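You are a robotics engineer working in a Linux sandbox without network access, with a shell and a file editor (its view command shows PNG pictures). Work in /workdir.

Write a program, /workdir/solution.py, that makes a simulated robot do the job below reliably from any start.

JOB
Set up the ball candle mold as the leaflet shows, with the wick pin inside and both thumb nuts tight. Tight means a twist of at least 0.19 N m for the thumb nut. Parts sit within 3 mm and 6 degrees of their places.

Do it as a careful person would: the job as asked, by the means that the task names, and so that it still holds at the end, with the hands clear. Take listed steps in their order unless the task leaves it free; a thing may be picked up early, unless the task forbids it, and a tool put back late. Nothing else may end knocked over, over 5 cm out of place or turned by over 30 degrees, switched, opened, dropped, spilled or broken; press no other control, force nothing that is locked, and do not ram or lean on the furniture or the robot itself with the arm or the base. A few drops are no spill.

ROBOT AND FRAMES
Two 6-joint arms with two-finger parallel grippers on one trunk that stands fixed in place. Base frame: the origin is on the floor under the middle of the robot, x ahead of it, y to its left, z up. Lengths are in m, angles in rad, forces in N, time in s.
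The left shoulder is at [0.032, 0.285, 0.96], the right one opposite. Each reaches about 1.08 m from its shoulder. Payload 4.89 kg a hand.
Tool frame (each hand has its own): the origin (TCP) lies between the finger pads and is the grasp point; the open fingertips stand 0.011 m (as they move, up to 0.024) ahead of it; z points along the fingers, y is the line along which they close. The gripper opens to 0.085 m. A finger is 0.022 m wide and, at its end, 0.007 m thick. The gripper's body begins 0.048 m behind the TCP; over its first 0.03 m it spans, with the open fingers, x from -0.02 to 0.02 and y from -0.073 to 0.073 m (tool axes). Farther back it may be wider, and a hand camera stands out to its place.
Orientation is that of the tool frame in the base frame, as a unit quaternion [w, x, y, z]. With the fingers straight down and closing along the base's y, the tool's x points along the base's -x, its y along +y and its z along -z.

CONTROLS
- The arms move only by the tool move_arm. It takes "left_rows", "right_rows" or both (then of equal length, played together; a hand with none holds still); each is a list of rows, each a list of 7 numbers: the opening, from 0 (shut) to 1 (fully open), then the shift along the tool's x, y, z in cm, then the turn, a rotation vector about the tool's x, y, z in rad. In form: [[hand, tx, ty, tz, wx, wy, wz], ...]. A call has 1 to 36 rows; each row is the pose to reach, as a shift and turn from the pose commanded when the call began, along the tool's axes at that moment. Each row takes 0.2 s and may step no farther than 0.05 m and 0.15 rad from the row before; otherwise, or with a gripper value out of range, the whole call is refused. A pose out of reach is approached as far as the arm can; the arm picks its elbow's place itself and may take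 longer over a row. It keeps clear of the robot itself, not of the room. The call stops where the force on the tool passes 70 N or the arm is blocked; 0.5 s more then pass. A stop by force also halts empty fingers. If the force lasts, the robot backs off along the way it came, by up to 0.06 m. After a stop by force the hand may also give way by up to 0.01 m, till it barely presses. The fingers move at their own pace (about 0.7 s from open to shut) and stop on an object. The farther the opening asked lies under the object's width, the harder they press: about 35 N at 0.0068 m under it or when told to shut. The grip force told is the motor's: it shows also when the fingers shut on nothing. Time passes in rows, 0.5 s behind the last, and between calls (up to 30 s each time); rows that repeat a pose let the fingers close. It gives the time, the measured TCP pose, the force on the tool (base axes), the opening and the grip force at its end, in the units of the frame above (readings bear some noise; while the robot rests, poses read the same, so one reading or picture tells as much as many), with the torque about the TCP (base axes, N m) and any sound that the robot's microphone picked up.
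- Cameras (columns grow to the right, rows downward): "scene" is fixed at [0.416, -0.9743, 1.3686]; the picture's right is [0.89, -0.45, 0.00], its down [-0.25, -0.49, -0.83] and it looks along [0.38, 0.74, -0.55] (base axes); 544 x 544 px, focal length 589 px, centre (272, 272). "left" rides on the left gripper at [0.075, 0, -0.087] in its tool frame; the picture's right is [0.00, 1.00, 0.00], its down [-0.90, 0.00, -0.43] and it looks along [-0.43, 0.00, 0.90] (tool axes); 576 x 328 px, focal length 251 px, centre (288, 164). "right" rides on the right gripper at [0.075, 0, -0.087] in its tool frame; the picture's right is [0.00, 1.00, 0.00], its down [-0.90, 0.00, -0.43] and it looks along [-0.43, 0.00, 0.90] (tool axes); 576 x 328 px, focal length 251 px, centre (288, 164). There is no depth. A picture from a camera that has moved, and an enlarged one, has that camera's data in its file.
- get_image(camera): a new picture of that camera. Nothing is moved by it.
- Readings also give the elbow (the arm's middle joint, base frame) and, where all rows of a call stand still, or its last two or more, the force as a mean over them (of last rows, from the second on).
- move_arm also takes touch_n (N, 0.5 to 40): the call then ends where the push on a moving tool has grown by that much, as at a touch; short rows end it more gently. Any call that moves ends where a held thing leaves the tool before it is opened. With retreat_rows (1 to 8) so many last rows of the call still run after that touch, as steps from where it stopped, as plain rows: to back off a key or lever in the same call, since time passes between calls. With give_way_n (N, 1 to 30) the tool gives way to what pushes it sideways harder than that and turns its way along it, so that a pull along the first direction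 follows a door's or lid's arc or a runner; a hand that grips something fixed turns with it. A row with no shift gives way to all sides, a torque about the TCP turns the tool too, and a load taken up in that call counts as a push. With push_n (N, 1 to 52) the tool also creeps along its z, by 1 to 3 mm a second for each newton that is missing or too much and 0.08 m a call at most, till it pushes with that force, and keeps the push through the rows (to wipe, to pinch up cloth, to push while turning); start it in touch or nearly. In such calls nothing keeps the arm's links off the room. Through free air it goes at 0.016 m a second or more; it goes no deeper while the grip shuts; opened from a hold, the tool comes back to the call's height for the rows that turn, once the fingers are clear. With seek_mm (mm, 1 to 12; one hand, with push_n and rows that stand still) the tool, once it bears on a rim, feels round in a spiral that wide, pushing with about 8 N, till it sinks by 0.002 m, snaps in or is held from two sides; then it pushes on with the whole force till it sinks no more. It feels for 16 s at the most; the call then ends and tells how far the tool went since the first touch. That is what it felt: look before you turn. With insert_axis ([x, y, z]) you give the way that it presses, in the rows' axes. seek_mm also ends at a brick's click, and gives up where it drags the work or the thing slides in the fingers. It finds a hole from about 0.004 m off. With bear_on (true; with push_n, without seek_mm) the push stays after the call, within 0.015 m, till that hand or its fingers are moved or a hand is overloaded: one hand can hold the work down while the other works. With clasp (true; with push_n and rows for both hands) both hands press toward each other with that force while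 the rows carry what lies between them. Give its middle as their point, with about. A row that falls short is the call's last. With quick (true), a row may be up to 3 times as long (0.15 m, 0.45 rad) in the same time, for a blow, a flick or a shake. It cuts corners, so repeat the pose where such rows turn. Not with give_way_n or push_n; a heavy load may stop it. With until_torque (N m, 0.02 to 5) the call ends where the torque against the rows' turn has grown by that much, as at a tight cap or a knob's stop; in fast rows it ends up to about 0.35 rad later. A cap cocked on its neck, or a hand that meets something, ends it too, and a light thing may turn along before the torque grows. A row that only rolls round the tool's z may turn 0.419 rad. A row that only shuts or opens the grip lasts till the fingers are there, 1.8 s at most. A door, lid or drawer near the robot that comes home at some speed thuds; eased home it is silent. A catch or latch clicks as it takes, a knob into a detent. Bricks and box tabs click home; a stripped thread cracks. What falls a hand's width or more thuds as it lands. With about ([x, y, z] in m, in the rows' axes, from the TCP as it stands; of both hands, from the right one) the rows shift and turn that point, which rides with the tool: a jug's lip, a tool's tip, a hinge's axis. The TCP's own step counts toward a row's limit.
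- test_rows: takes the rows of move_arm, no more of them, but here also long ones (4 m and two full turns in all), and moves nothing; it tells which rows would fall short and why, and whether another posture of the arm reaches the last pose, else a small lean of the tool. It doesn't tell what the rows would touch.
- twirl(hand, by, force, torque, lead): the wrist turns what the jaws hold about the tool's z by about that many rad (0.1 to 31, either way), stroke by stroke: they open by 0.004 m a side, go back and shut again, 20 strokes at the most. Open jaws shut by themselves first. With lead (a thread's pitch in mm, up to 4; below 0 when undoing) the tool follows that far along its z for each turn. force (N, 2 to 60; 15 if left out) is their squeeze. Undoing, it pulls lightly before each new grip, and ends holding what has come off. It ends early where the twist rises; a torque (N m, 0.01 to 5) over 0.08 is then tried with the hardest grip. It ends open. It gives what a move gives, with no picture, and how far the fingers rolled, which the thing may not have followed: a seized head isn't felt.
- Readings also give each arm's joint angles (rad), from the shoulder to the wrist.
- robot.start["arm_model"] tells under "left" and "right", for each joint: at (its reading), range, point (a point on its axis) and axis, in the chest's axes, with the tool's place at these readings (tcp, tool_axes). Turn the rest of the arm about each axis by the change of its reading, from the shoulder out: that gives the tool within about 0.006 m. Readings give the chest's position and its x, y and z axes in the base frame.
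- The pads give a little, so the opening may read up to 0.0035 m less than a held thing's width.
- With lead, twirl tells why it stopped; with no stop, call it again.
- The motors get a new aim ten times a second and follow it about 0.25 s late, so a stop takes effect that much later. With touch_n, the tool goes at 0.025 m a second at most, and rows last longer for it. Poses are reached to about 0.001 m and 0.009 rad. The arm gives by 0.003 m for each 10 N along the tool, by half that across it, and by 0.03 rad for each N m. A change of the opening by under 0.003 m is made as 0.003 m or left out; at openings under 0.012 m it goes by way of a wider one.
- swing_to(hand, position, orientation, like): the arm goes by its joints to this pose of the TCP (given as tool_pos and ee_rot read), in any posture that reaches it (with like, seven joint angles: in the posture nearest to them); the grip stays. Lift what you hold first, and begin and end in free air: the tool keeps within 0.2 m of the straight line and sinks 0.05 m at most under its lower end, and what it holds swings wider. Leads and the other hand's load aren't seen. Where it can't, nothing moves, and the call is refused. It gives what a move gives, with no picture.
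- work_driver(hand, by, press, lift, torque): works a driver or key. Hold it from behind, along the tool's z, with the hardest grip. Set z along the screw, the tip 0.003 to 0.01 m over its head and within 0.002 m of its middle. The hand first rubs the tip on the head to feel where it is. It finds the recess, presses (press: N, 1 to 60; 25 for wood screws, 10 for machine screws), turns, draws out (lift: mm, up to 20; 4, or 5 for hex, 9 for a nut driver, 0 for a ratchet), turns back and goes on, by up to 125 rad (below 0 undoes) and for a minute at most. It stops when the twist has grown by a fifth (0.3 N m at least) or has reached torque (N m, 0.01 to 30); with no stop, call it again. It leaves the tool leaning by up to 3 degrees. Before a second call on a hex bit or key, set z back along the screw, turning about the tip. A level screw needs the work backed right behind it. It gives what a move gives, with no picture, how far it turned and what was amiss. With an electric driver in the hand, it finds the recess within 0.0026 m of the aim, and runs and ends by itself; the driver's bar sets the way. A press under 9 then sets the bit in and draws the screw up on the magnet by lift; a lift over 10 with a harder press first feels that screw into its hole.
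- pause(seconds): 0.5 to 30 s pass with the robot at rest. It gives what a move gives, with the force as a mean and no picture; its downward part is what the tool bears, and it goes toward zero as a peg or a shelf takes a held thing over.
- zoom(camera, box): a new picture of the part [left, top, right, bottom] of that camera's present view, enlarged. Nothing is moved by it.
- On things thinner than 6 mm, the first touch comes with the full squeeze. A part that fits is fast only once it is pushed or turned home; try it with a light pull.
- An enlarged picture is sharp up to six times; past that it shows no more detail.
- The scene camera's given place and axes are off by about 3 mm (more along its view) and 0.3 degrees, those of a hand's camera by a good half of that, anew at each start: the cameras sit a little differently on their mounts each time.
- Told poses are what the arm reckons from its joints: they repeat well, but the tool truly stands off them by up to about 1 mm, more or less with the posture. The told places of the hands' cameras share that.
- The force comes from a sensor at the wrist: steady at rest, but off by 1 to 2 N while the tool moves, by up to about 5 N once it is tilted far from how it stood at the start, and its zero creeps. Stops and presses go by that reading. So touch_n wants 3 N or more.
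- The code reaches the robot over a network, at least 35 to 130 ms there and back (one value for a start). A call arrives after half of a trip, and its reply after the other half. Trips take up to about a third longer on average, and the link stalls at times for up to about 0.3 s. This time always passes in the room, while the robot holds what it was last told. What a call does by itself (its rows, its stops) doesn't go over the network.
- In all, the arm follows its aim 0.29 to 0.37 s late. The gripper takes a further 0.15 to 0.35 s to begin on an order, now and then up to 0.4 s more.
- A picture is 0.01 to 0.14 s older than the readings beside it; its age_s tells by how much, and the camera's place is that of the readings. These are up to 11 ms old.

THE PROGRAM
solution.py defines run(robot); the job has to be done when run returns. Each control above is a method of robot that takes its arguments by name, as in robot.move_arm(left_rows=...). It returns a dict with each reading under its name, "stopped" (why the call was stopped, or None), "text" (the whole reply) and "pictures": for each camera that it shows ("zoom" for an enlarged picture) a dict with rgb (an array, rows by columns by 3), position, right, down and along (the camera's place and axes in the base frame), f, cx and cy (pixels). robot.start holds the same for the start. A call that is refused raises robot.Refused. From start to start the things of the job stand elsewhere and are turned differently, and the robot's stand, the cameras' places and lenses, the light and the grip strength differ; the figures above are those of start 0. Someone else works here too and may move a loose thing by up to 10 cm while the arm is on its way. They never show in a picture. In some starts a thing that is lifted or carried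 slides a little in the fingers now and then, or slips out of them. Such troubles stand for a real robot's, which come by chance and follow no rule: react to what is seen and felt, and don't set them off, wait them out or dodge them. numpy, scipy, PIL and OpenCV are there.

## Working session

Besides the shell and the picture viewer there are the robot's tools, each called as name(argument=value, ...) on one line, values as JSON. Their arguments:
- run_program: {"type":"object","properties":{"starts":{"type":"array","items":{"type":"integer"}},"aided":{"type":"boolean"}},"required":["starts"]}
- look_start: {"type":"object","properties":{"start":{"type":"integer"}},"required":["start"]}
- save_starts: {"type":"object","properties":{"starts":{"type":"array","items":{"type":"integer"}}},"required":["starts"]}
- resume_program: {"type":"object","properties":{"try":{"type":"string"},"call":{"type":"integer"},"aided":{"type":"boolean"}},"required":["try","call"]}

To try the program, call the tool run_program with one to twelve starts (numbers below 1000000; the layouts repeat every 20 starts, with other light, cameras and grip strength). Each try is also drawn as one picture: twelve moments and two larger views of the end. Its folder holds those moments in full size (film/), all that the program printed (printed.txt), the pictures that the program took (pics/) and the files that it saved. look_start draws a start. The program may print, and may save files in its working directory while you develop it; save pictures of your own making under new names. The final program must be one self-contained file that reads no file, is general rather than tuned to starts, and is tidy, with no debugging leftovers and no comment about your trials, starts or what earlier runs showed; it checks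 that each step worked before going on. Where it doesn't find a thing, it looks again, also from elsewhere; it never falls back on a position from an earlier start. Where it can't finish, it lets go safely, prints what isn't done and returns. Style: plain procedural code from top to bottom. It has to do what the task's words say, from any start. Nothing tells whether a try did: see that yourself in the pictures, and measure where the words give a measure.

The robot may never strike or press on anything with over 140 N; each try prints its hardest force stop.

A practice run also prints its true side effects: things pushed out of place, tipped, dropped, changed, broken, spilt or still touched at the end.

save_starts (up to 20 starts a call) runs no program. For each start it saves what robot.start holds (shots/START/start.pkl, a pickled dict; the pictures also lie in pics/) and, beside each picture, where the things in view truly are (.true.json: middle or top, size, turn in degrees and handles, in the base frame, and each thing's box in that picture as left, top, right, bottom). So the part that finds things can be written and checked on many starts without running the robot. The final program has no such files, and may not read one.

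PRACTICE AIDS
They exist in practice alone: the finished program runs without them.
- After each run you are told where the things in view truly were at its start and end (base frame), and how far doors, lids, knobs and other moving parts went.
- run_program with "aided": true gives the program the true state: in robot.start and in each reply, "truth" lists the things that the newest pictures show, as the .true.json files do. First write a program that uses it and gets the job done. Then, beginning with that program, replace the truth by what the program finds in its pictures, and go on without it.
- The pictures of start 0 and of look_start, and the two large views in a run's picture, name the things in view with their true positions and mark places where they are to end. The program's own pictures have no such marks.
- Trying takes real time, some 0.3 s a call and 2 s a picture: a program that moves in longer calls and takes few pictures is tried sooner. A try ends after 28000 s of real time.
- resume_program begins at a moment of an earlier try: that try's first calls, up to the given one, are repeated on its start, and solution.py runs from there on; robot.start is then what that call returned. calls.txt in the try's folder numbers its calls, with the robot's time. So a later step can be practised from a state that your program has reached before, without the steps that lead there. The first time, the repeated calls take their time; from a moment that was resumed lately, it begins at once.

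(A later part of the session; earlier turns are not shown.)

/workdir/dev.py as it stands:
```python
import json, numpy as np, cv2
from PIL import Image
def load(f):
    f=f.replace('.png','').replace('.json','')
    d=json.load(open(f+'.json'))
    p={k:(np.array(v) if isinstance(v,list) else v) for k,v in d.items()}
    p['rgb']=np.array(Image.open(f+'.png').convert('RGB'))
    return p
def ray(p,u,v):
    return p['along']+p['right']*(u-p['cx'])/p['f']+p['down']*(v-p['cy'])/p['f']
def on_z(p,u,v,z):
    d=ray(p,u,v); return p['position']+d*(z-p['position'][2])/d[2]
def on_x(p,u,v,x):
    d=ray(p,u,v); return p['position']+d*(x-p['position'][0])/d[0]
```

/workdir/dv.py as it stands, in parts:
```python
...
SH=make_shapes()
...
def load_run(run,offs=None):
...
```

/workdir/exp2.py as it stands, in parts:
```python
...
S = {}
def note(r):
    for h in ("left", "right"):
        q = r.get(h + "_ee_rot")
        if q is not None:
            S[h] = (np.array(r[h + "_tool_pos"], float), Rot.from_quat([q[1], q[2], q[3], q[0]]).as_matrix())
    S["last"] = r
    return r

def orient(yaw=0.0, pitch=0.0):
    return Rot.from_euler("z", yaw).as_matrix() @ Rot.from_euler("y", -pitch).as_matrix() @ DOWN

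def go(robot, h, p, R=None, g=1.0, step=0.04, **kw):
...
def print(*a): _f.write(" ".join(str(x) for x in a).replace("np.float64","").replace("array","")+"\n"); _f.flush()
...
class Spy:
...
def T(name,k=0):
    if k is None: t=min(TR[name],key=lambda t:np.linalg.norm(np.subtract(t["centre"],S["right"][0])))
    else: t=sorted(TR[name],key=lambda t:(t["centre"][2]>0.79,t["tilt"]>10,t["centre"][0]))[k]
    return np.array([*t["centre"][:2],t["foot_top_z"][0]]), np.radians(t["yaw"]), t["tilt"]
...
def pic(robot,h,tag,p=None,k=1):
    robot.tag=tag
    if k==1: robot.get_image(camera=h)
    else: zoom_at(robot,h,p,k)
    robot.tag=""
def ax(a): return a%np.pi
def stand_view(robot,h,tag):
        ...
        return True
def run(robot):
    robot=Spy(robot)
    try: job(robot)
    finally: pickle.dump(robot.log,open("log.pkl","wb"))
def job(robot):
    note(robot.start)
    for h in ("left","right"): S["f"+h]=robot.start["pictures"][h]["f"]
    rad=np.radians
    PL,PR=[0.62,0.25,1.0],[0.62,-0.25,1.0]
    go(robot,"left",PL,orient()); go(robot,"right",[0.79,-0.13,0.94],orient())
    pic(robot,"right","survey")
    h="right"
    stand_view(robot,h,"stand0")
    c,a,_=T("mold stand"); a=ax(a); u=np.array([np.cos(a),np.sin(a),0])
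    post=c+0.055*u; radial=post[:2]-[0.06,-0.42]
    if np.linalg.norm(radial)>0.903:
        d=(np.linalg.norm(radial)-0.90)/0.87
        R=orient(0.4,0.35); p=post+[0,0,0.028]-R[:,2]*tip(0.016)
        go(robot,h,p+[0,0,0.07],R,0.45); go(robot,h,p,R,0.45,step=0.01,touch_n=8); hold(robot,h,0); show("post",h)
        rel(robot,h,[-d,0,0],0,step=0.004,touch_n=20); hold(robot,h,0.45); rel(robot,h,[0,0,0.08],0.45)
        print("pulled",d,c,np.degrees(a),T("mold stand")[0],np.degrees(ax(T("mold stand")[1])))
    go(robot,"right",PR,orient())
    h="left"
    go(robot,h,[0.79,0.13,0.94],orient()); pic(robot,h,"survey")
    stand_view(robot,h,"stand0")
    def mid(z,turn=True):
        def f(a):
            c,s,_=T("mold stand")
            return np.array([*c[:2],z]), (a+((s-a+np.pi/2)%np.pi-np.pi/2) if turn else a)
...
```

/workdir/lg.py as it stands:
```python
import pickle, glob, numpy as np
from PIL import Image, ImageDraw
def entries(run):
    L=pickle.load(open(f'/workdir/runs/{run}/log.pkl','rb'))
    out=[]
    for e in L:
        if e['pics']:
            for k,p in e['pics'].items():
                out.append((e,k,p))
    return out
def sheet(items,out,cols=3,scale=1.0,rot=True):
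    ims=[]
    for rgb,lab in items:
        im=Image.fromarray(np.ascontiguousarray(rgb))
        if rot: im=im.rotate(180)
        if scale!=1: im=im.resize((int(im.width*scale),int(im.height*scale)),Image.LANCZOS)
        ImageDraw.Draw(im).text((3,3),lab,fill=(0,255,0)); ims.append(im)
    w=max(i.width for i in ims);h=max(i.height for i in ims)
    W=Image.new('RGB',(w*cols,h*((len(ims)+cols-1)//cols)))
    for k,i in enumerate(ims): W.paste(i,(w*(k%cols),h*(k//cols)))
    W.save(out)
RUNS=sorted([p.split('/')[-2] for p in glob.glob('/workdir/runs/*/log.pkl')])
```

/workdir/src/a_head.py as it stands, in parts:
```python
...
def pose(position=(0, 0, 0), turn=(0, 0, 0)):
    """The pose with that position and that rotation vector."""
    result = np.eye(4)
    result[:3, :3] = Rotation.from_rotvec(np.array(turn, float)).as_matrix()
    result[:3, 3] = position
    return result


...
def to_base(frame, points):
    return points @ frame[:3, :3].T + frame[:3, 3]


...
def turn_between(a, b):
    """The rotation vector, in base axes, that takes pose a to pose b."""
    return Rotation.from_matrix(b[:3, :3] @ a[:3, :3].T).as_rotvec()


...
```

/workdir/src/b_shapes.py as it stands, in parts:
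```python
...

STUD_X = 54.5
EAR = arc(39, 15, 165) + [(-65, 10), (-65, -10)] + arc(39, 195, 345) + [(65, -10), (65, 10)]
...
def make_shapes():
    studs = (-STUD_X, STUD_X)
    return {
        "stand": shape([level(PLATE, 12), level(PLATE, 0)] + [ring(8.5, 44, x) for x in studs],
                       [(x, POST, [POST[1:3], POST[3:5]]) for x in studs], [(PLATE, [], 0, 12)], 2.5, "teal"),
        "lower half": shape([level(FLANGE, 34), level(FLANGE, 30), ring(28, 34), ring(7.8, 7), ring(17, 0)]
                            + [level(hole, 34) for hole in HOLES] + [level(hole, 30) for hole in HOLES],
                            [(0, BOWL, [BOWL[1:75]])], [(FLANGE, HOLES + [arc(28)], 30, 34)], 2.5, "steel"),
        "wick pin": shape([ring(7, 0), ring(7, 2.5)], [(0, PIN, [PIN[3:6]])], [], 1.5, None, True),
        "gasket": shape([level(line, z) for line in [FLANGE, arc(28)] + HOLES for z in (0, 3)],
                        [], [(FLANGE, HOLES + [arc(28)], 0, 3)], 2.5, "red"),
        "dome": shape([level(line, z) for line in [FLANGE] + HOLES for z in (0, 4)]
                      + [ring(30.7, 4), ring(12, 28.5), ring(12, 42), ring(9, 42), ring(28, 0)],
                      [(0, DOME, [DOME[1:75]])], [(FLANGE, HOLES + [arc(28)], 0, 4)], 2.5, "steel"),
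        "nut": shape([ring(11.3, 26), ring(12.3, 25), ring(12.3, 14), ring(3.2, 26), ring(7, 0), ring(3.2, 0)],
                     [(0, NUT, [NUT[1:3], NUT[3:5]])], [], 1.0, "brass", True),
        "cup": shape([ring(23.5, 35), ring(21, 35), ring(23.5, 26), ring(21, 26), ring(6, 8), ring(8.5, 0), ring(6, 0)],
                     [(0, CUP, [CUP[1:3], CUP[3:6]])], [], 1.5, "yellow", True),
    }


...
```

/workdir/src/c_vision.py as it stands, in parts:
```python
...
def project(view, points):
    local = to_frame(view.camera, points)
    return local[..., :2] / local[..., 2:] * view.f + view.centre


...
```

View /workdir/pics/a.png

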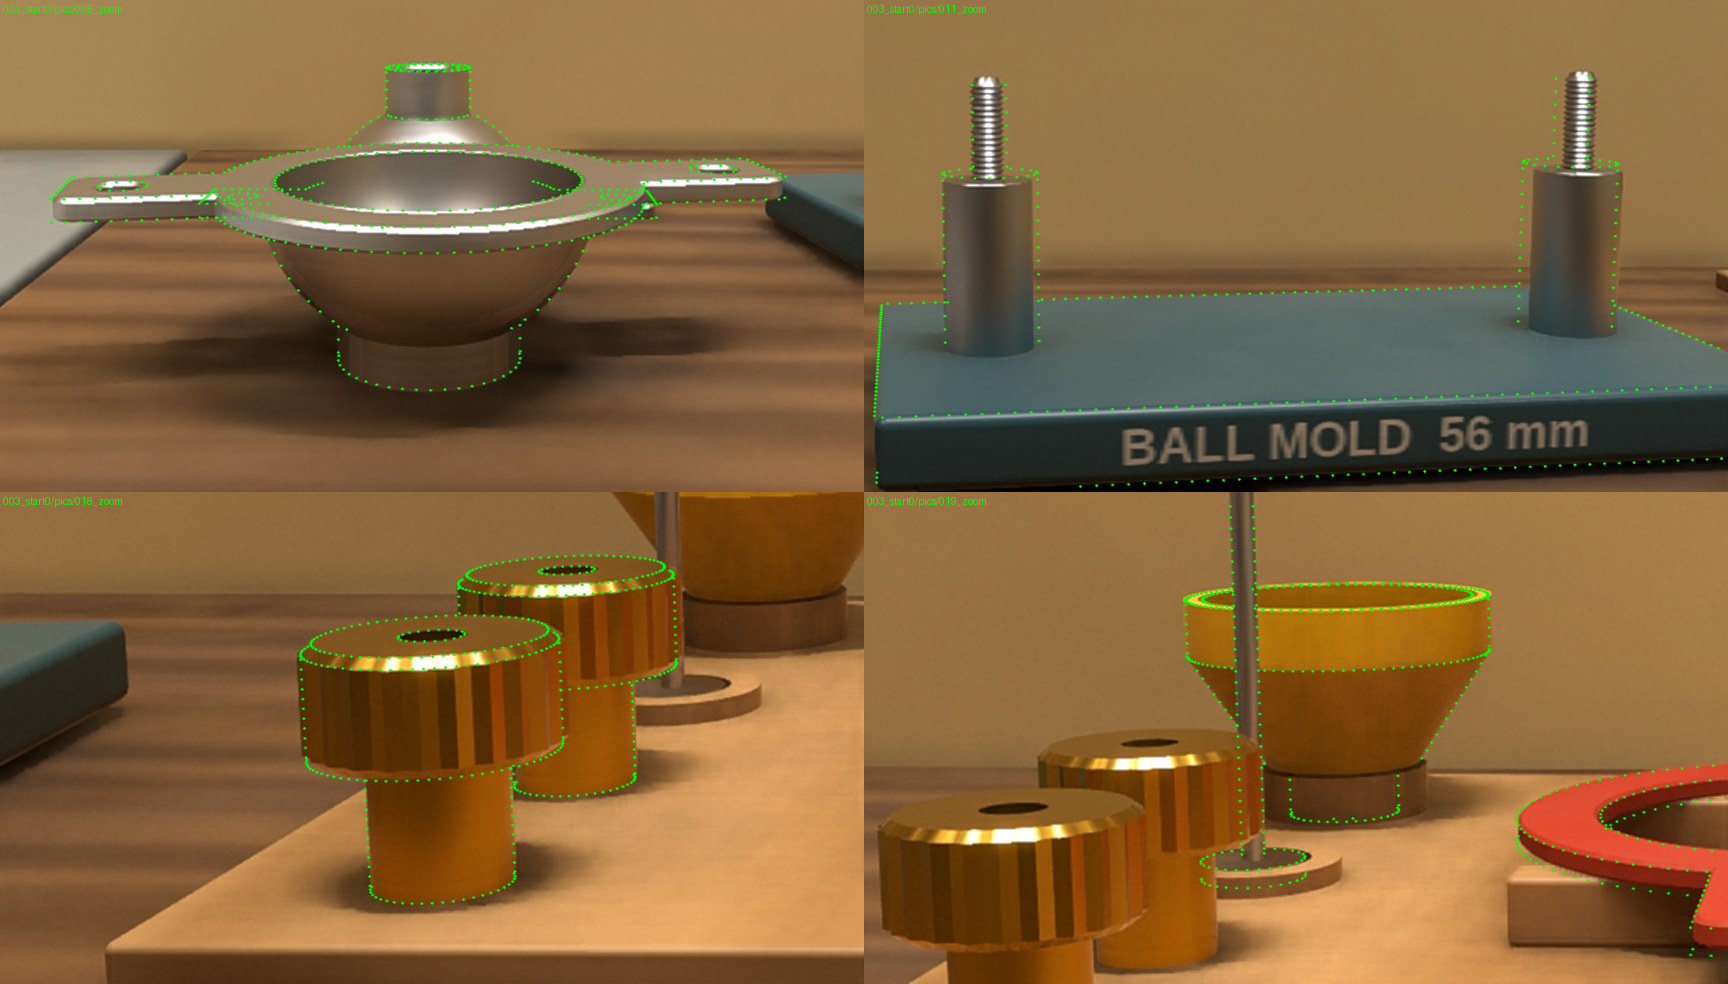

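```bash
cd /workdir && python3 - <<'EOF'
s=open('exp2.py').read()
head=s[:s.index('def ax(a)')]
body='''
def run(robot):
    robot=Spy(robot)
    try: job(robot)
    finally: pickle.dump(robot.log,open("log.pkl","wb"))
def job(robot):
    note(robot.start)
    for h in ("left","right"): S["f"+h]=robot.start["pictures"][h]["f"]
    H={"left":([0.68,0.22,1.07],orient(-0.0,0.32)),"right":([0.68,-0.22,1.07],orient(0.0,0.32))}
    for h in H: go(robot,h,*H[h])
    for h in H:
        pic(robot,h,"home"); pic(robot,h,"homeL",[0.85,0.09,0.75],2.6); pic(robot,h,"homeR",[0.85,-0.16,0.75],2.6)
    for h,sg in (("left",1),("right",-1)):
        c=T("mold stand")[0]
        for yaw in (-0.9,0,0.9):
            go(robot,h,[0.80,-0.03,0.93],orient(yaw,0.0)); pic(robot,h,"cal",c+[0,0,0.02],1.7)
        L=[("lower mold half",0,0.034,1.7),("domed mold half",0,0.042,1.7)] if h=="left" else [("thumb nut",0,0.026,5),("yellow pouring cup",0,0.035,3.5),("red gasket",0,0.003,1.7),("wick pin",0,0.1,1.8)]
        L.append(("mold stand",0,0.06,1.6))
        for name,k,hh,z in L:
            c=T(name,k)[0]
            for yaw,pitch in ((-0.5-0.25*sg,0.25),(0.5-0.25*sg,0.45)):
                R=orient(yaw,pitch); cam=c+[0,0,hh/2]-0.24*(R@[-0.3,0,0.954])
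                go(robot,h,cam-R@[0.075,0,-0.087],R); pic(robot,h,"close "+name,c+[0,0,hh/2],z)
        go(robot,h,*H[h])
    go(robot,"right",[0.68,-0.12,1.0],orient(0,0))
    go(robot,"left",[0.62,0.25,1.05],orient(-1.4,1.0)); pic(robot,"left","otherhand")
    go(robot,"right",[0.68,-0.12,1.0],orient(1.57,0),0.3); pic(robot,"left","otherhand")
'''
open('exp3.py','w').write(head+body); open('solution.py','w').write(head+body)
EOF
```

```text
(no output)
```

run_program(starts=[15,16,17,18,19,20], aided=true)

```text
start 15: the program ran to its end; ended at 69 s after 59 calls; force stops 0; side effects: none; picture: runs/011_start15/film.png
truly, at the start (base frame, m): mold stand middle [0.812, -0.044, 0.771], turned -99.0 degrees; lower mold half middle [0.791, 0.122, 0.757], turned -84.0 degrees; wick pin middle [0.876, -0.17, 0.799], turned -91.0 degrees; red gasket middle [0.867, -0.248, 0.755], turned -1.0 degrees; domed mold half middle [0.903, 0.134, 0.761], turned -87.0 degrees; yellow pouring cup middle [0.928, -0.171, 0.762], turned -91.0 degrees; thumb nut middle [0.835, -0.17, 0.758], turned -91.0 degrees; thumb nut middle [0.793, -0.17, 0.758], turned -91.0 degrees; wick bar middle [0.628, 0.314, 0.746], turned 0.0 degrees; wick bar middle [0.628, 0.361, 0.746], turned 0.0 degrees; parts board middle [0.867, -0.219, 0.748], turned -91.0 degrees; leaflet middle [0.837, -0.526, 0.873], turned -87.0 degrees; wick bar middle [0.628, 0.408, 0.746], turned 0.0 degrees; wick bar middle [0.628, 0.455, 0.746], turned 0.0 degrees
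truly, at the end (base frame, m): mold stand middle [0.812, -0.044, 0.771], turned -99.0 degrees; lower mold half middle [0.791, 0.122, 0.757], turned -84.0 degrees; wick pin middle [0.876, -0.17, 0.799], turned -91.0 degrees; red gasket middle [0.867, -0.248, 0.755], turned -1.0 degrees; domed mold half middle [0.903, 0.134, 0.761], turned -87.0 degrees; yellow pouring cup middle [0.928, -0.171, 0.762], turned -91.0 degrees; thumb nut middle [0.835, -0.17, 0.758], turned -91.0 degrees; thumb nut middle [0.793, -0.17, 0.758], turned -91.0 degrees; wick bar middle [0.628, 0.314, 0.746], turned 0.0 degrees; wick bar middle [0.628, 0.361, 0.746], turned 0.0 degrees; parts board middle [0.867, -0.219, 0.748], turned -91.0 degrees; wick bar middle [0.628, 0.408, 0.746], turned 0.0 degrees; wick bar middle [0.628, 0.455, 0.746], turned 0.0 degrees

start 16: the program ran to its end; ended at 72 s after 59 calls; force stops 0; side effects: none; picture: runs/011_start16/film.png
truly, at the start (base frame, m): mold stand middle [0.877, -0.03, 0.771], turned -69.0 degrees; lower mold half middle [0.8, 0.156, 0.757], turned -87.0 degrees; wick pin middle [0.861, -0.163, 0.799], turned -88.0 degrees; red gasket middle [0.855, -0.241, 0.755], turned 2.0 degrees; domed mold half middle [0.919, 0.145, 0.761], turned -96.0 degrees; yellow pouring cup middle [0.913, -0.161, 0.762], turned -88.0 degrees; thumb nut middle [0.82, -0.164, 0.758], turned -88.0 degrees; thumb nut middle [0.778, -0.165, 0.758], turned -88.0 degrees; wick bar middle [0.628, 0.314, 0.746], turned 0.0 degrees; wick bar middle [0.628, 0.361, 0.746], turned 0.0 degrees; wick bar middle [0.628, 0.408, 0.746], turned 0.0 degrees; wick bar middle [0.628, 0.455, 0.746], turned 0.0 degrees; red wick stopper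 middle [0.683, 0.525, 0.746], turned -90.0 degrees; red wick stopper middle [0.733, 0.525, 0.746], turned -90.0 degrees; parts board middle [0.855, -0.211, 0.748], turned -88.0 degrees
truly, at the end (base frame, m): mold stand middle [0.877, -0.03, 0.771], turned -69.0 degrees; lower mold half middle [0.8, 0.156, 0.757], turned -87.0 degrees; wick pin middle [0.861, -0.163, 0.799], turned -88.0 degrees; red gasket middle [0.855, -0.241, 0.755], turned 2.0 degrees; domed mold half middle [0.919, 0.145, 0.761], turned -96.0 degrees; yellow pouring cup middle [0.913, -0.161, 0.762], turned -88.0 degrees; thumb nut middle [0.82, -0.164, 0.758], turned -88.0 degrees; thumb nut middle [0.778, -0.165, 0.758], turned -88.0 degrees; wick bar middle [0.628, 0.314, 0.746], turned 0.0 degrees; wick bar middle [0.628, 0.361, 0.746], turned 0.0 degrees; parts board middle [0.855, -0.211, 0.748], turned -88.0 degrees; wick bar middle [0.628, 0.408, 0.746], turned 0.0 degrees; wick bar middle [0.628, 0.455, 0.746], turned 0.0 degrees

start 17: the program ran to its end; ended at 73 s after 59 calls; force stops 0; side effects: none; picture: runs/011_start17/film.png
truly, at the start (base frame, m): mold stand middle [0.858, -0.025, 0.771], turned -119.0 degrees; lower mold half middle [0.798, 0.149, 0.757], turned -92.0 degrees; wick pin middle [0.863, -0.16, 0.799], turned -89.0 degrees; red gasket middle [0.856, -0.238, 0.755], turned 1.0 degrees; domed mold half middle [0.899, 0.163, 0.761], turned -92.0 degrees; yellow pouring cup middle [0.915, -0.159, 0.762], turned -89.0 degrees; thumb nut middle [0.822, -0.161, 0.758], turned -89.0 degrees; thumb nut middle [0.78, -0.162, 0.758], turned -89.0 degrees; wick bar middle [0.628, 0.314, 0.746], turned 0.0 degrees; leaflet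 middle [0.836, -0.536, 0.873], turned -91.0 degrees; wick bar middle [0.628, 0.361, 0.746], turned 0.0 degrees; parts board middle [0.856, -0.209, 0.748], turned -89.0 degrees; wick bar middle [0.628, 0.408, 0.746], turned 0.0 degrees; wick bar middle [0.628, 0.455, 0.746], turned 0.0 degrees
truly, at the end (base frame, m): mold stand middle [0.858, -0.025, 0.771], turned -119.0 degrees; lower mold half middle [0.798, 0.149, 0.757], turned -92.0 degrees; wick pin middle [0.863, -0.16, 0.799], turned -89.0 degrees; red gasket middle [0.856, -0.238, 0.755], turned 1.0 degrees; domed mold half middle [0.899, 0.163, 0.761], turned -92.0 degrees; yellow pouring cup middle [0.915, -0.159, 0.762], turned -89.0 degrees; thumb nut middle [0.822, -0.161, 0.758], turned -89.0 degrees; thumb nut middle [0.78, -0.162, 0.758], turned -89.0 degrees; wick bar middle [0.628, 0.314, 0.746], turned 0.0 degrees; wick bar middle [0.628, 0.361, 0.746], turned 0.0 degrees; parts board middle [0.856, -0.209, 0.748], turned -89.0 degrees; wick bar middle [0.628, 0.408, 0.746], turned 0.0 degrees; wick bar middle [0.628, 0.455, 0.746], turned 0.0 degrees

start 18: the program ran to its end; ended at 73 s after 59 calls; force stops 0; side effects: none; picture: runs/011_start18/film.png
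truly, at the start (base frame, m): mold stand middle [0.821, -0.036, 0.771], turned -75.0 degrees; lower mold half middle [0.773, 0.165, 0.757], turned -88.0 degrees; wick pin middle [0.869, -0.169, 0.799], turned -91.0 degrees; red gasket middle [0.86, -0.247, 0.755], turned -1.0 degrees; domed mold half middle [0.92, 0.159, 0.761], turned -81.0 degrees; yellow pouring cup middle [0.921, -0.17, 0.762], turned -91.0 degrees; thumb nut middle [0.828, -0.168, 0.758], turned -91.0 degrees; thumb nut middle [0.786, -0.167, 0.758], turned -91.0 degrees; wick bar middle [0.628, 0.314, 0.746], turned 0.0 degrees; wick bar middle [0.628, 0.361, 0.746], turned 0.0 degrees; wick bar middle [0.628, 0.408, 0.746], turned 0.0 degrees; wick bar middle [0.628, 0.455, 0.746], turned 0.0 degrees; leaflet middle [0.84, -0.521, 0.873], turned -89.0 degrees; red wick stopper middle [0.683, 0.525, 0.746], turned -90.0 degrees; red wick stopper middle [0.733, 0.525, 0.746], turned -90.0 degrees; parts board middle [0.86, -0.217, 0.748], turned -91.0 degrees
truly, at the end (base frame, m): mold stand middle [0.821, -0.036, 0.771], turned -75.0 degrees; lower mold half middle [0.773, 0.165, 0.757], turned -88.0 degrees; wick pin middle [0.869, -0.169, 0.799], turned -91.0 degrees; red gasket middle [0.86, -0.247, 0.755], turned -1.0 degrees; domed mold half middle [0.92, 0.159, 0.761], turned -81.0 degrees; yellow pouring cup middle [0.921, -0.17, 0.762], turned -91.0 degrees; thumb nut middle [0.828, -0.168, 0.758], turned -91.0 degrees; thumb nut middle [0.786, -0.167, 0.758], turned -91.0 degrees; wick bar middle [0.628, 0.314, 0.746], turned 0.0 degrees; wick bar middle [0.628, 0.361, 0.746], turned 0.0 degrees; parts board middle [0.86, -0.217, 0.748], turned -91.0 degrees; wick bar middle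 [0.628, 0.408, 0.746], turned 0.0 degrees; wick bar middle [0.628, 0.455, 0.746], turned 0.0 degrees

start 19: the program ran to its end; ended at 70 s after 59 calls; force stops 0; side effects: none; picture: runs/011_start19/film.png
truly, at the start (base frame, m): mold stand middle [0.844, -0.023, 0.771], turned -89.0 degrees; lower mold half middle [0.788, 0.152, 0.757], turned -100.0 degrees; wick pin middle [0.86, -0.165, 0.799], turned -90.0 degrees; red gasket middle [0.852, -0.243, 0.755], turned 0.0 degrees; domed mold half middle [0.935, 0.144, 0.761], turned -92.0 degrees; yellow pouring cup middle [0.912, -0.165, 0.762], turned -90.0 degrees; thumb nut middle [0.819, -0.165, 0.758], turned -90.0 degrees; thumb nut middle [0.777, -0.165, 0.758], turned -90.0 degrees; leaflet middle [0.839, -0.523, 0.873], turned -93.0 degrees; wick bar middle [0.628, 0.314, 0.746], turned 0.0 degrees; wick bar middle [0.628, 0.361, 0.746], turned 0.0 degrees; parts board middle [0.852, -0.213, 0.748], turned -90.0 degrees; wick bar middle [0.628, 0.408, 0.746], turned 0.0 degrees; wick bar middle [0.628, 0.455, 0.746], turned 0.0 degrees
truly, at the end (base frame, m): mold stand middle [0.844, -0.023, 0.771], turned -89.0 degrees; lower mold half middle [0.788, 0.152, 0.757], turned -100.0 degrees; wick pin middle [0.86, -0.165, 0.799], turned -90.0 degrees; red gasket middle [0.852, -0.243, 0.755], turned 0.0 degrees; domed mold half middle [0.935, 0.144, 0.761], turned -92.0 degrees; yellow pouring cup middle [0.912, -0.165, 0.762], turned -90.0 degrees; thumb nut middle [0.819, -0.165, 0.758], turned -90.0 degrees; thumb nut middle [0.777, -0.165, 0.758], turned -90.0 degrees; wick bar middle [0.628, 0.314, 0.746], turned 0.0 degrees; wick bar middle [0.628,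 0.361, 0.746], turned 0.0 degrees; parts board middle [0.852, -0.213, 0.748], turned -90.0 degrees; wick bar middle [0.628, 0.408, 0.746], turned 0.0 degrees; wick bar middle [0.628, 0.455, 0.746], turned 0.0 degrees; red wick stopper middle [0.683, 0.525, 0.746], turned -90.0 degrees; red wick stopper middle [0.733, 0.525, 0.746], turned -90.0 degrees

start 20: the program ran to its end; ended at 74 s after 59 calls; force stops 0; side effects: none; picture: runs/011_start20/film.png
truly, at the start (base frame, m): mold stand middle [0.839, -0.018, 0.771], turned -83.0 degrees; lower mold half middle [0.77, 0.153, 0.757], turned -82.0 degrees; wick pin middle [0.874, -0.172, 0.799], turned -90.0 degrees; red gasket middle [0.866, -0.25, 0.755], turned 0.0 degrees; domed mold half middle [0.89, 0.155, 0.761], turned -91.0 degrees; yellow pouring cup middle [0.926, -0.172, 0.762], turned -90.0 degrees; thumb nut middle [0.833, -0.172, 0.758], turned -90.0 degrees; thumb nut middle [0.791, -0.171, 0.758], turned -90.0 degrees; wick bar middle [0.628, 0.314, 0.746], turned 0.0 degrees; parts board middle [0.866, -0.22, 0.748], turned -90.0 degrees; wick bar middle [0.628, 0.361, 0.746], turned 0.0 degrees; wick bar middle [0.628, 0.408, 0.746], turned 0.0 degrees; leaflet middle [0.869, -0.527, 0.873], turned -94.0 degrees; wick bar middle [0.628, 0.455, 0.746], turned 0.0 degrees
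truly, at the end (base frame, m): mold stand middle [0.839, -0.018, 0.771], turned -83.0 degrees; lower mold half middle [0.77, 0.153, 0.757], turned -82.0 degrees; wick pin middle [0.874, -0.172, 0.799], turned -90.0 degrees; red gasket middle [0.866, -0.25, 0.755], turned 0.0 degrees; domed mold half middle [0.89, 0.155, 0.761], turned -91.0 degrees; yellow pouring cup middle [0.926, -0.172, 0.762], turned -90.0 degrees; thumb nut middle [0.833, -0.172, 0.758], turned -90.0 degrees; thumb nut middle [0.791, -0.171, 0.758], turned -90.0 degrees; wick bar middle [0.628, 0.314, 0.746], turned 0.0 degrees; wick bar middle [0.628, 0.361, 0.746], turned 0.0 degrees; parts board middle [0.866, -0.22, 0.748], turned -90.0 degrees; wick bar middle [0.628, 0.408, 0.746], turned 0.0 degrees
```

```bash
cd /workdir && python3 -c "
from lg import *
E=entries('011_start16')
sheet([(p['rgb'],e['tag']) for e,k,p in [E[i] for i in (0,1,2,3,4,5,6,8,9,12,18,20,24,-2,-1)]],'pics/a.png',3)
"
```

```text
(no output)
```

View /workdir/pics/a.png

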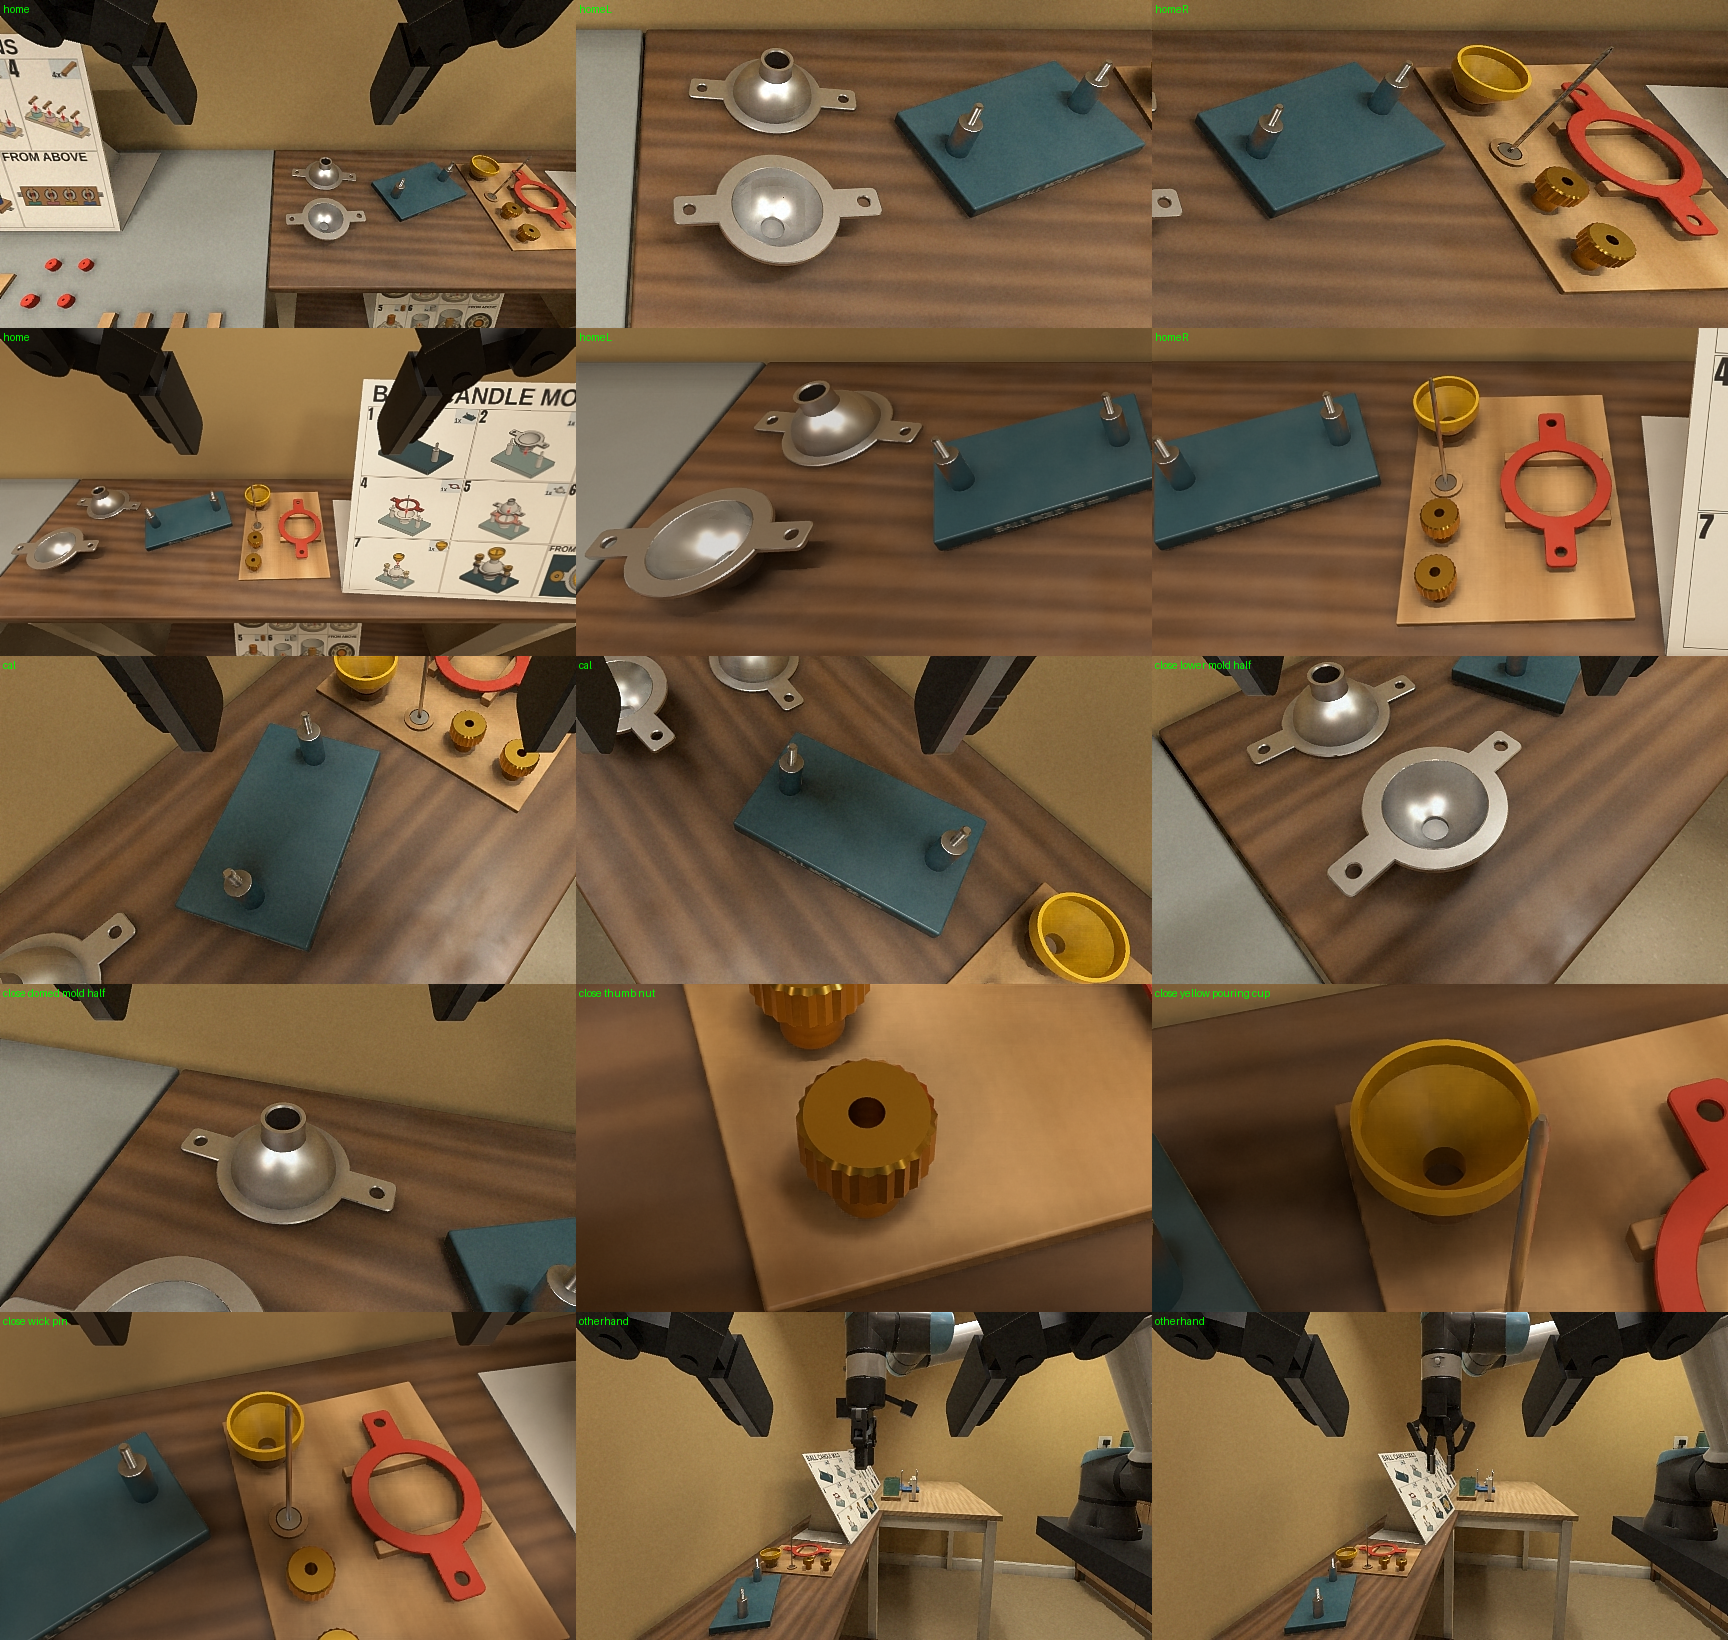

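```bash
cd /workdir && cat > t2.py <<'EOF'
from dv import *
V=load_run('011_start16')
L=pickle.load(open('runs/011_start16/log.pkl','rb'))
items=[]
for v in V[-2:]:
    r=[e['r'] for e in L if e['n']<=v.n and 'right_ee_rot' in e['r']][-1]
    q=r['right_ee_rot']; T=pose(r['right_tool_pos']); T[:3,:3]=Rotation.from_quat([*q[1:],q[0]]).as_matrix()
    ax=0 if v is V[-2] else 1
    a,b=np.meshgrid(np.arange(-0.14,0.14,0.0004),np.arange(-0.26,0.04,0.0004))
    P=np.zeros(a.shape+(3,)); P[...,ax]=a; P[...,2]=b
    im=cv2.remap(np.uint8(255*(v.rgb/255)**0.5),np.float32(project(v,to_base(T,P))),None,cv2.INTER_CUBIC)
    for k in range(0,700,50): cv2.line(im,(k,0),(k,749),(0,255,0) if k!=350 else (255,0,0),1)
    for k in range(0,750,50): cv2.line(im,(0,k),(699,k),(0,255,0) if k!=650 else (255,0,0),1)
    items.append((im,'grid 20mm'))
sheet(items,'pics/a.png',2,rot=False)
EOF
python3 t2.py
```

```text
(no output)
```

View /workdir/pics/a.png

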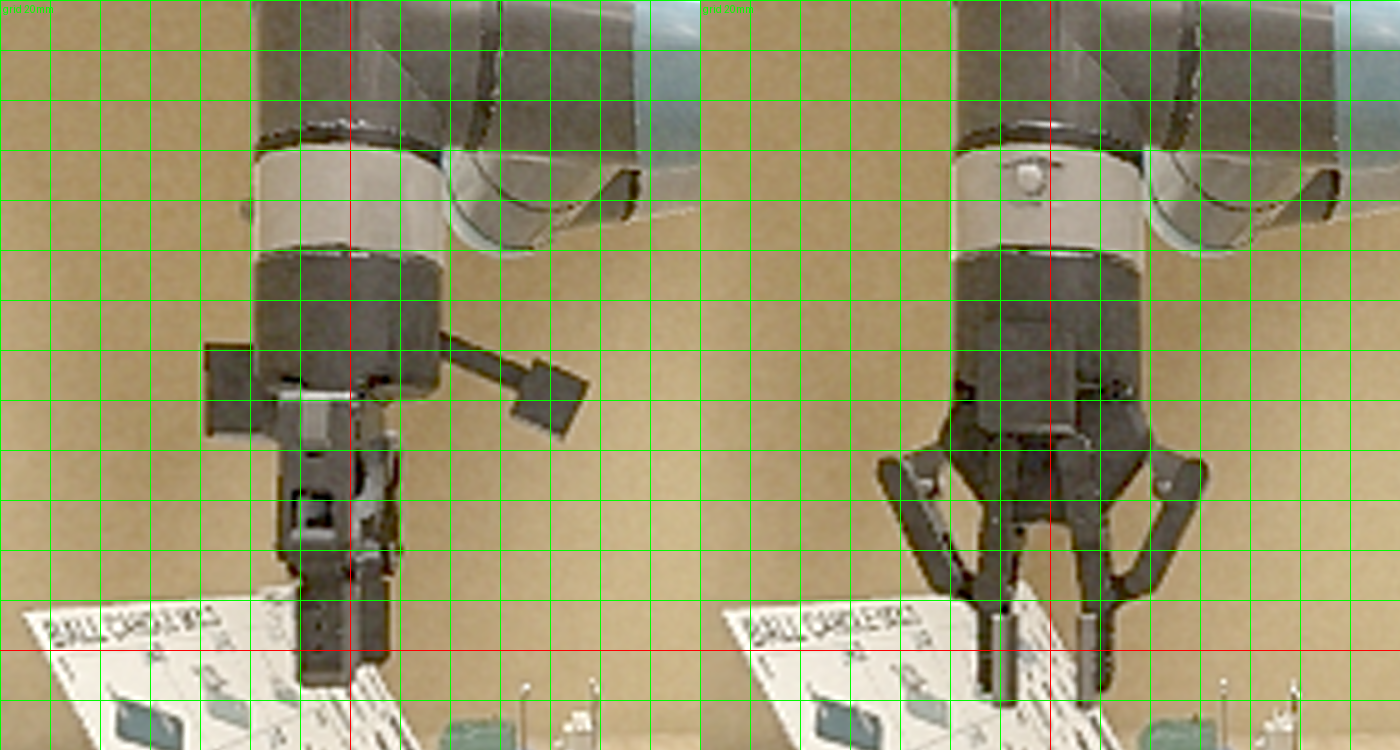

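```bash
cd /workdir && sed -i 's/STUD_X = 54.5/STUD_X = 55/; s/POST = \[.*/POST = [(0, 12), (8, 12), (8, 44), (2.7, 44), (2.7, 61), (2.1, 62), (0, 62)]/; s/ring(8.5, 44, x)/ring(8, 44, x)/' src/b_shapes.py && cat > t3.py <<'EOF'
from dv import *
import sys
def things(v,skip=None): return [(SH[n],P) for n,P,tl,t in v.truth if P is not skip]
def calib(V,h,verbose=False,m=None):
    A=[];b=[];out=[]
    for v in V:
        if v.hand==h and v.tag=='cal':
            P=[P for n,P,tl,t in v.truth if n=='stand'][0]
            Q,s,c=fit([v],m or SH['stand'],P,[.003,.003,.003,1e-4,1e-4,.02])
            out.append((v,Q,s,P))
            A.append(np.c_[-v.tool[:3,:3],np.eye(3)[:,:2]]); b.append(Q[:3,3]-[0,0,0.74])
    x=np.linalg.lstsq(np.vstack(A),np.concatenate(b),rcond=None)[0]
    res=(np.concatenate(b)-np.vstack(A)@x)*1000
    if verbose: print(h,'off',np.round(x[:3]*1000,2),'pos err',np.round((x[3:]-P[:2,3])*1000,1),'res',np.round(res,2),[round(o[2],2) for o in out],np.round([np.degrees(turn_between(o[3],o[1])[2]) for o in out],2))
    return x[:3]
if __name__=='__main__':
    OFF={}
    for run in RUNS:
        if run.startswith('011'):
            V=load_run(run); print(run)
            OFF[run]={h:calib(V,h,True) for h in ('left','right')}
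    pickle.dump(OFF,open('off.pkl','wb'))
EOF
python3 t3.py
```

```text
011_start15
left off [ 0.36  0.45 -0.55] pos err [0.7 0.5] res [ 0.09 -0.02 -0.53 -0.17 -0.03 -0.03  0.08  0.06  0.56] [0.63, 0.61, 0.77] [-0.14  0.13 -0.08]
right off [ 1.65 -2.16 -1.53] pos err [ 0.5 -1.2] res [-0.11 -0.05 -0.43  0.13  0.17 -0.14 -0.03 -0.12  0.57] [0.61, 0.62, 0.77] [-0.24 -0.28 -0.09]
011_start16
left off [ 1.58 -2.28 -1.16] pos err [ 0.2 -0.8] res [ 0.12 -0.21 -0.65 -0.36  0.24  0.43  0.23 -0.03  0.22] [0.58, 0.68, 0.68] [0.07 0.11 0.2 ]
right off [-0.47  0.8   0.63] pos err [1.2 0.6] res [ 0.01 -0.03  0.29 -0.04  0.04  0.01  0.03 -0.01 -0.3 ] [0.59, 0.69, 0.68] [0.3  0.25 0.37]
011_start17
left off [ 0.39  0.07 -1.43] pos err [0.6 1.1] res [ 0.08 -0.2  -0.61 -0.28  0.25  0.68  0.2  -0.06 -0.06] [0.66, 0.62, 0.65] [0.61 0.73 0.72]
right off [-0.69 -0.2  -0.43] pos err [0.9 0.4] res [ 0.07  0.1   0.12 -0.04 -0.22  0.16 -0.03  0.12 -0.28] [0.61, 0.56, 0.59] [0.39 0.44 0.37]
011_start18
left off [ 2.91 -1.13 -4.16] pos err [-0.5  1. ] res [-0.16  0.06  0.25  0.3   0.03 -0.25 -0.14 -0.09 -0.  ] [0.76, 0.64, 0.65] [-0.22 -0.37 -0.17]
right off [ 0.43  0.56 -2.82] pos err [1.3 0.2] res [-0.01  0.02 -0.47  0.02 -0.03  0.05 -0.02  0.01  0.42] [0.7, 0.65, 0.7] [-0.06 -0.21 -0.12]
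011_start19
left off [-0.61  0.43  0.38] pos err [ 1.1 -0.3] res [-0.1   0.03  0.23  0.19  0.03 -0.12 -0.09 -0.06 -0.11] [0.61, 0.71, 0.62] [-0.56 -0.52 -0.36]
right off [ 1.63  1.03 -1.41] pos err [0.7 0.5] res [-0.01 -0.01 -0.28  0.01  0.03  0.11  0.   -0.02  0.18] [0.63, 0.66, 0.64] [-0.23 -0.22 -0.28]
011_start20
left off [ 1.64 -2.27 -1.17] pos err [-0.3  1.5] res [-0.02  0.04 -0.11  0.07 -0.04 -0.13 -0.04  0.    0.25] [0.57, 0.64, 0.63] [0.4  0.56 0.63]
right off [-0.63 -1.09  0.87] pos err [ 1.  -0.1] res [-0.09 -0.03  0.19  0.13  0.13 -0.02 -0.03 -0.09 -0.17] [0.61, 0.67, 0.64] [0.08 0.04 0.16]
```

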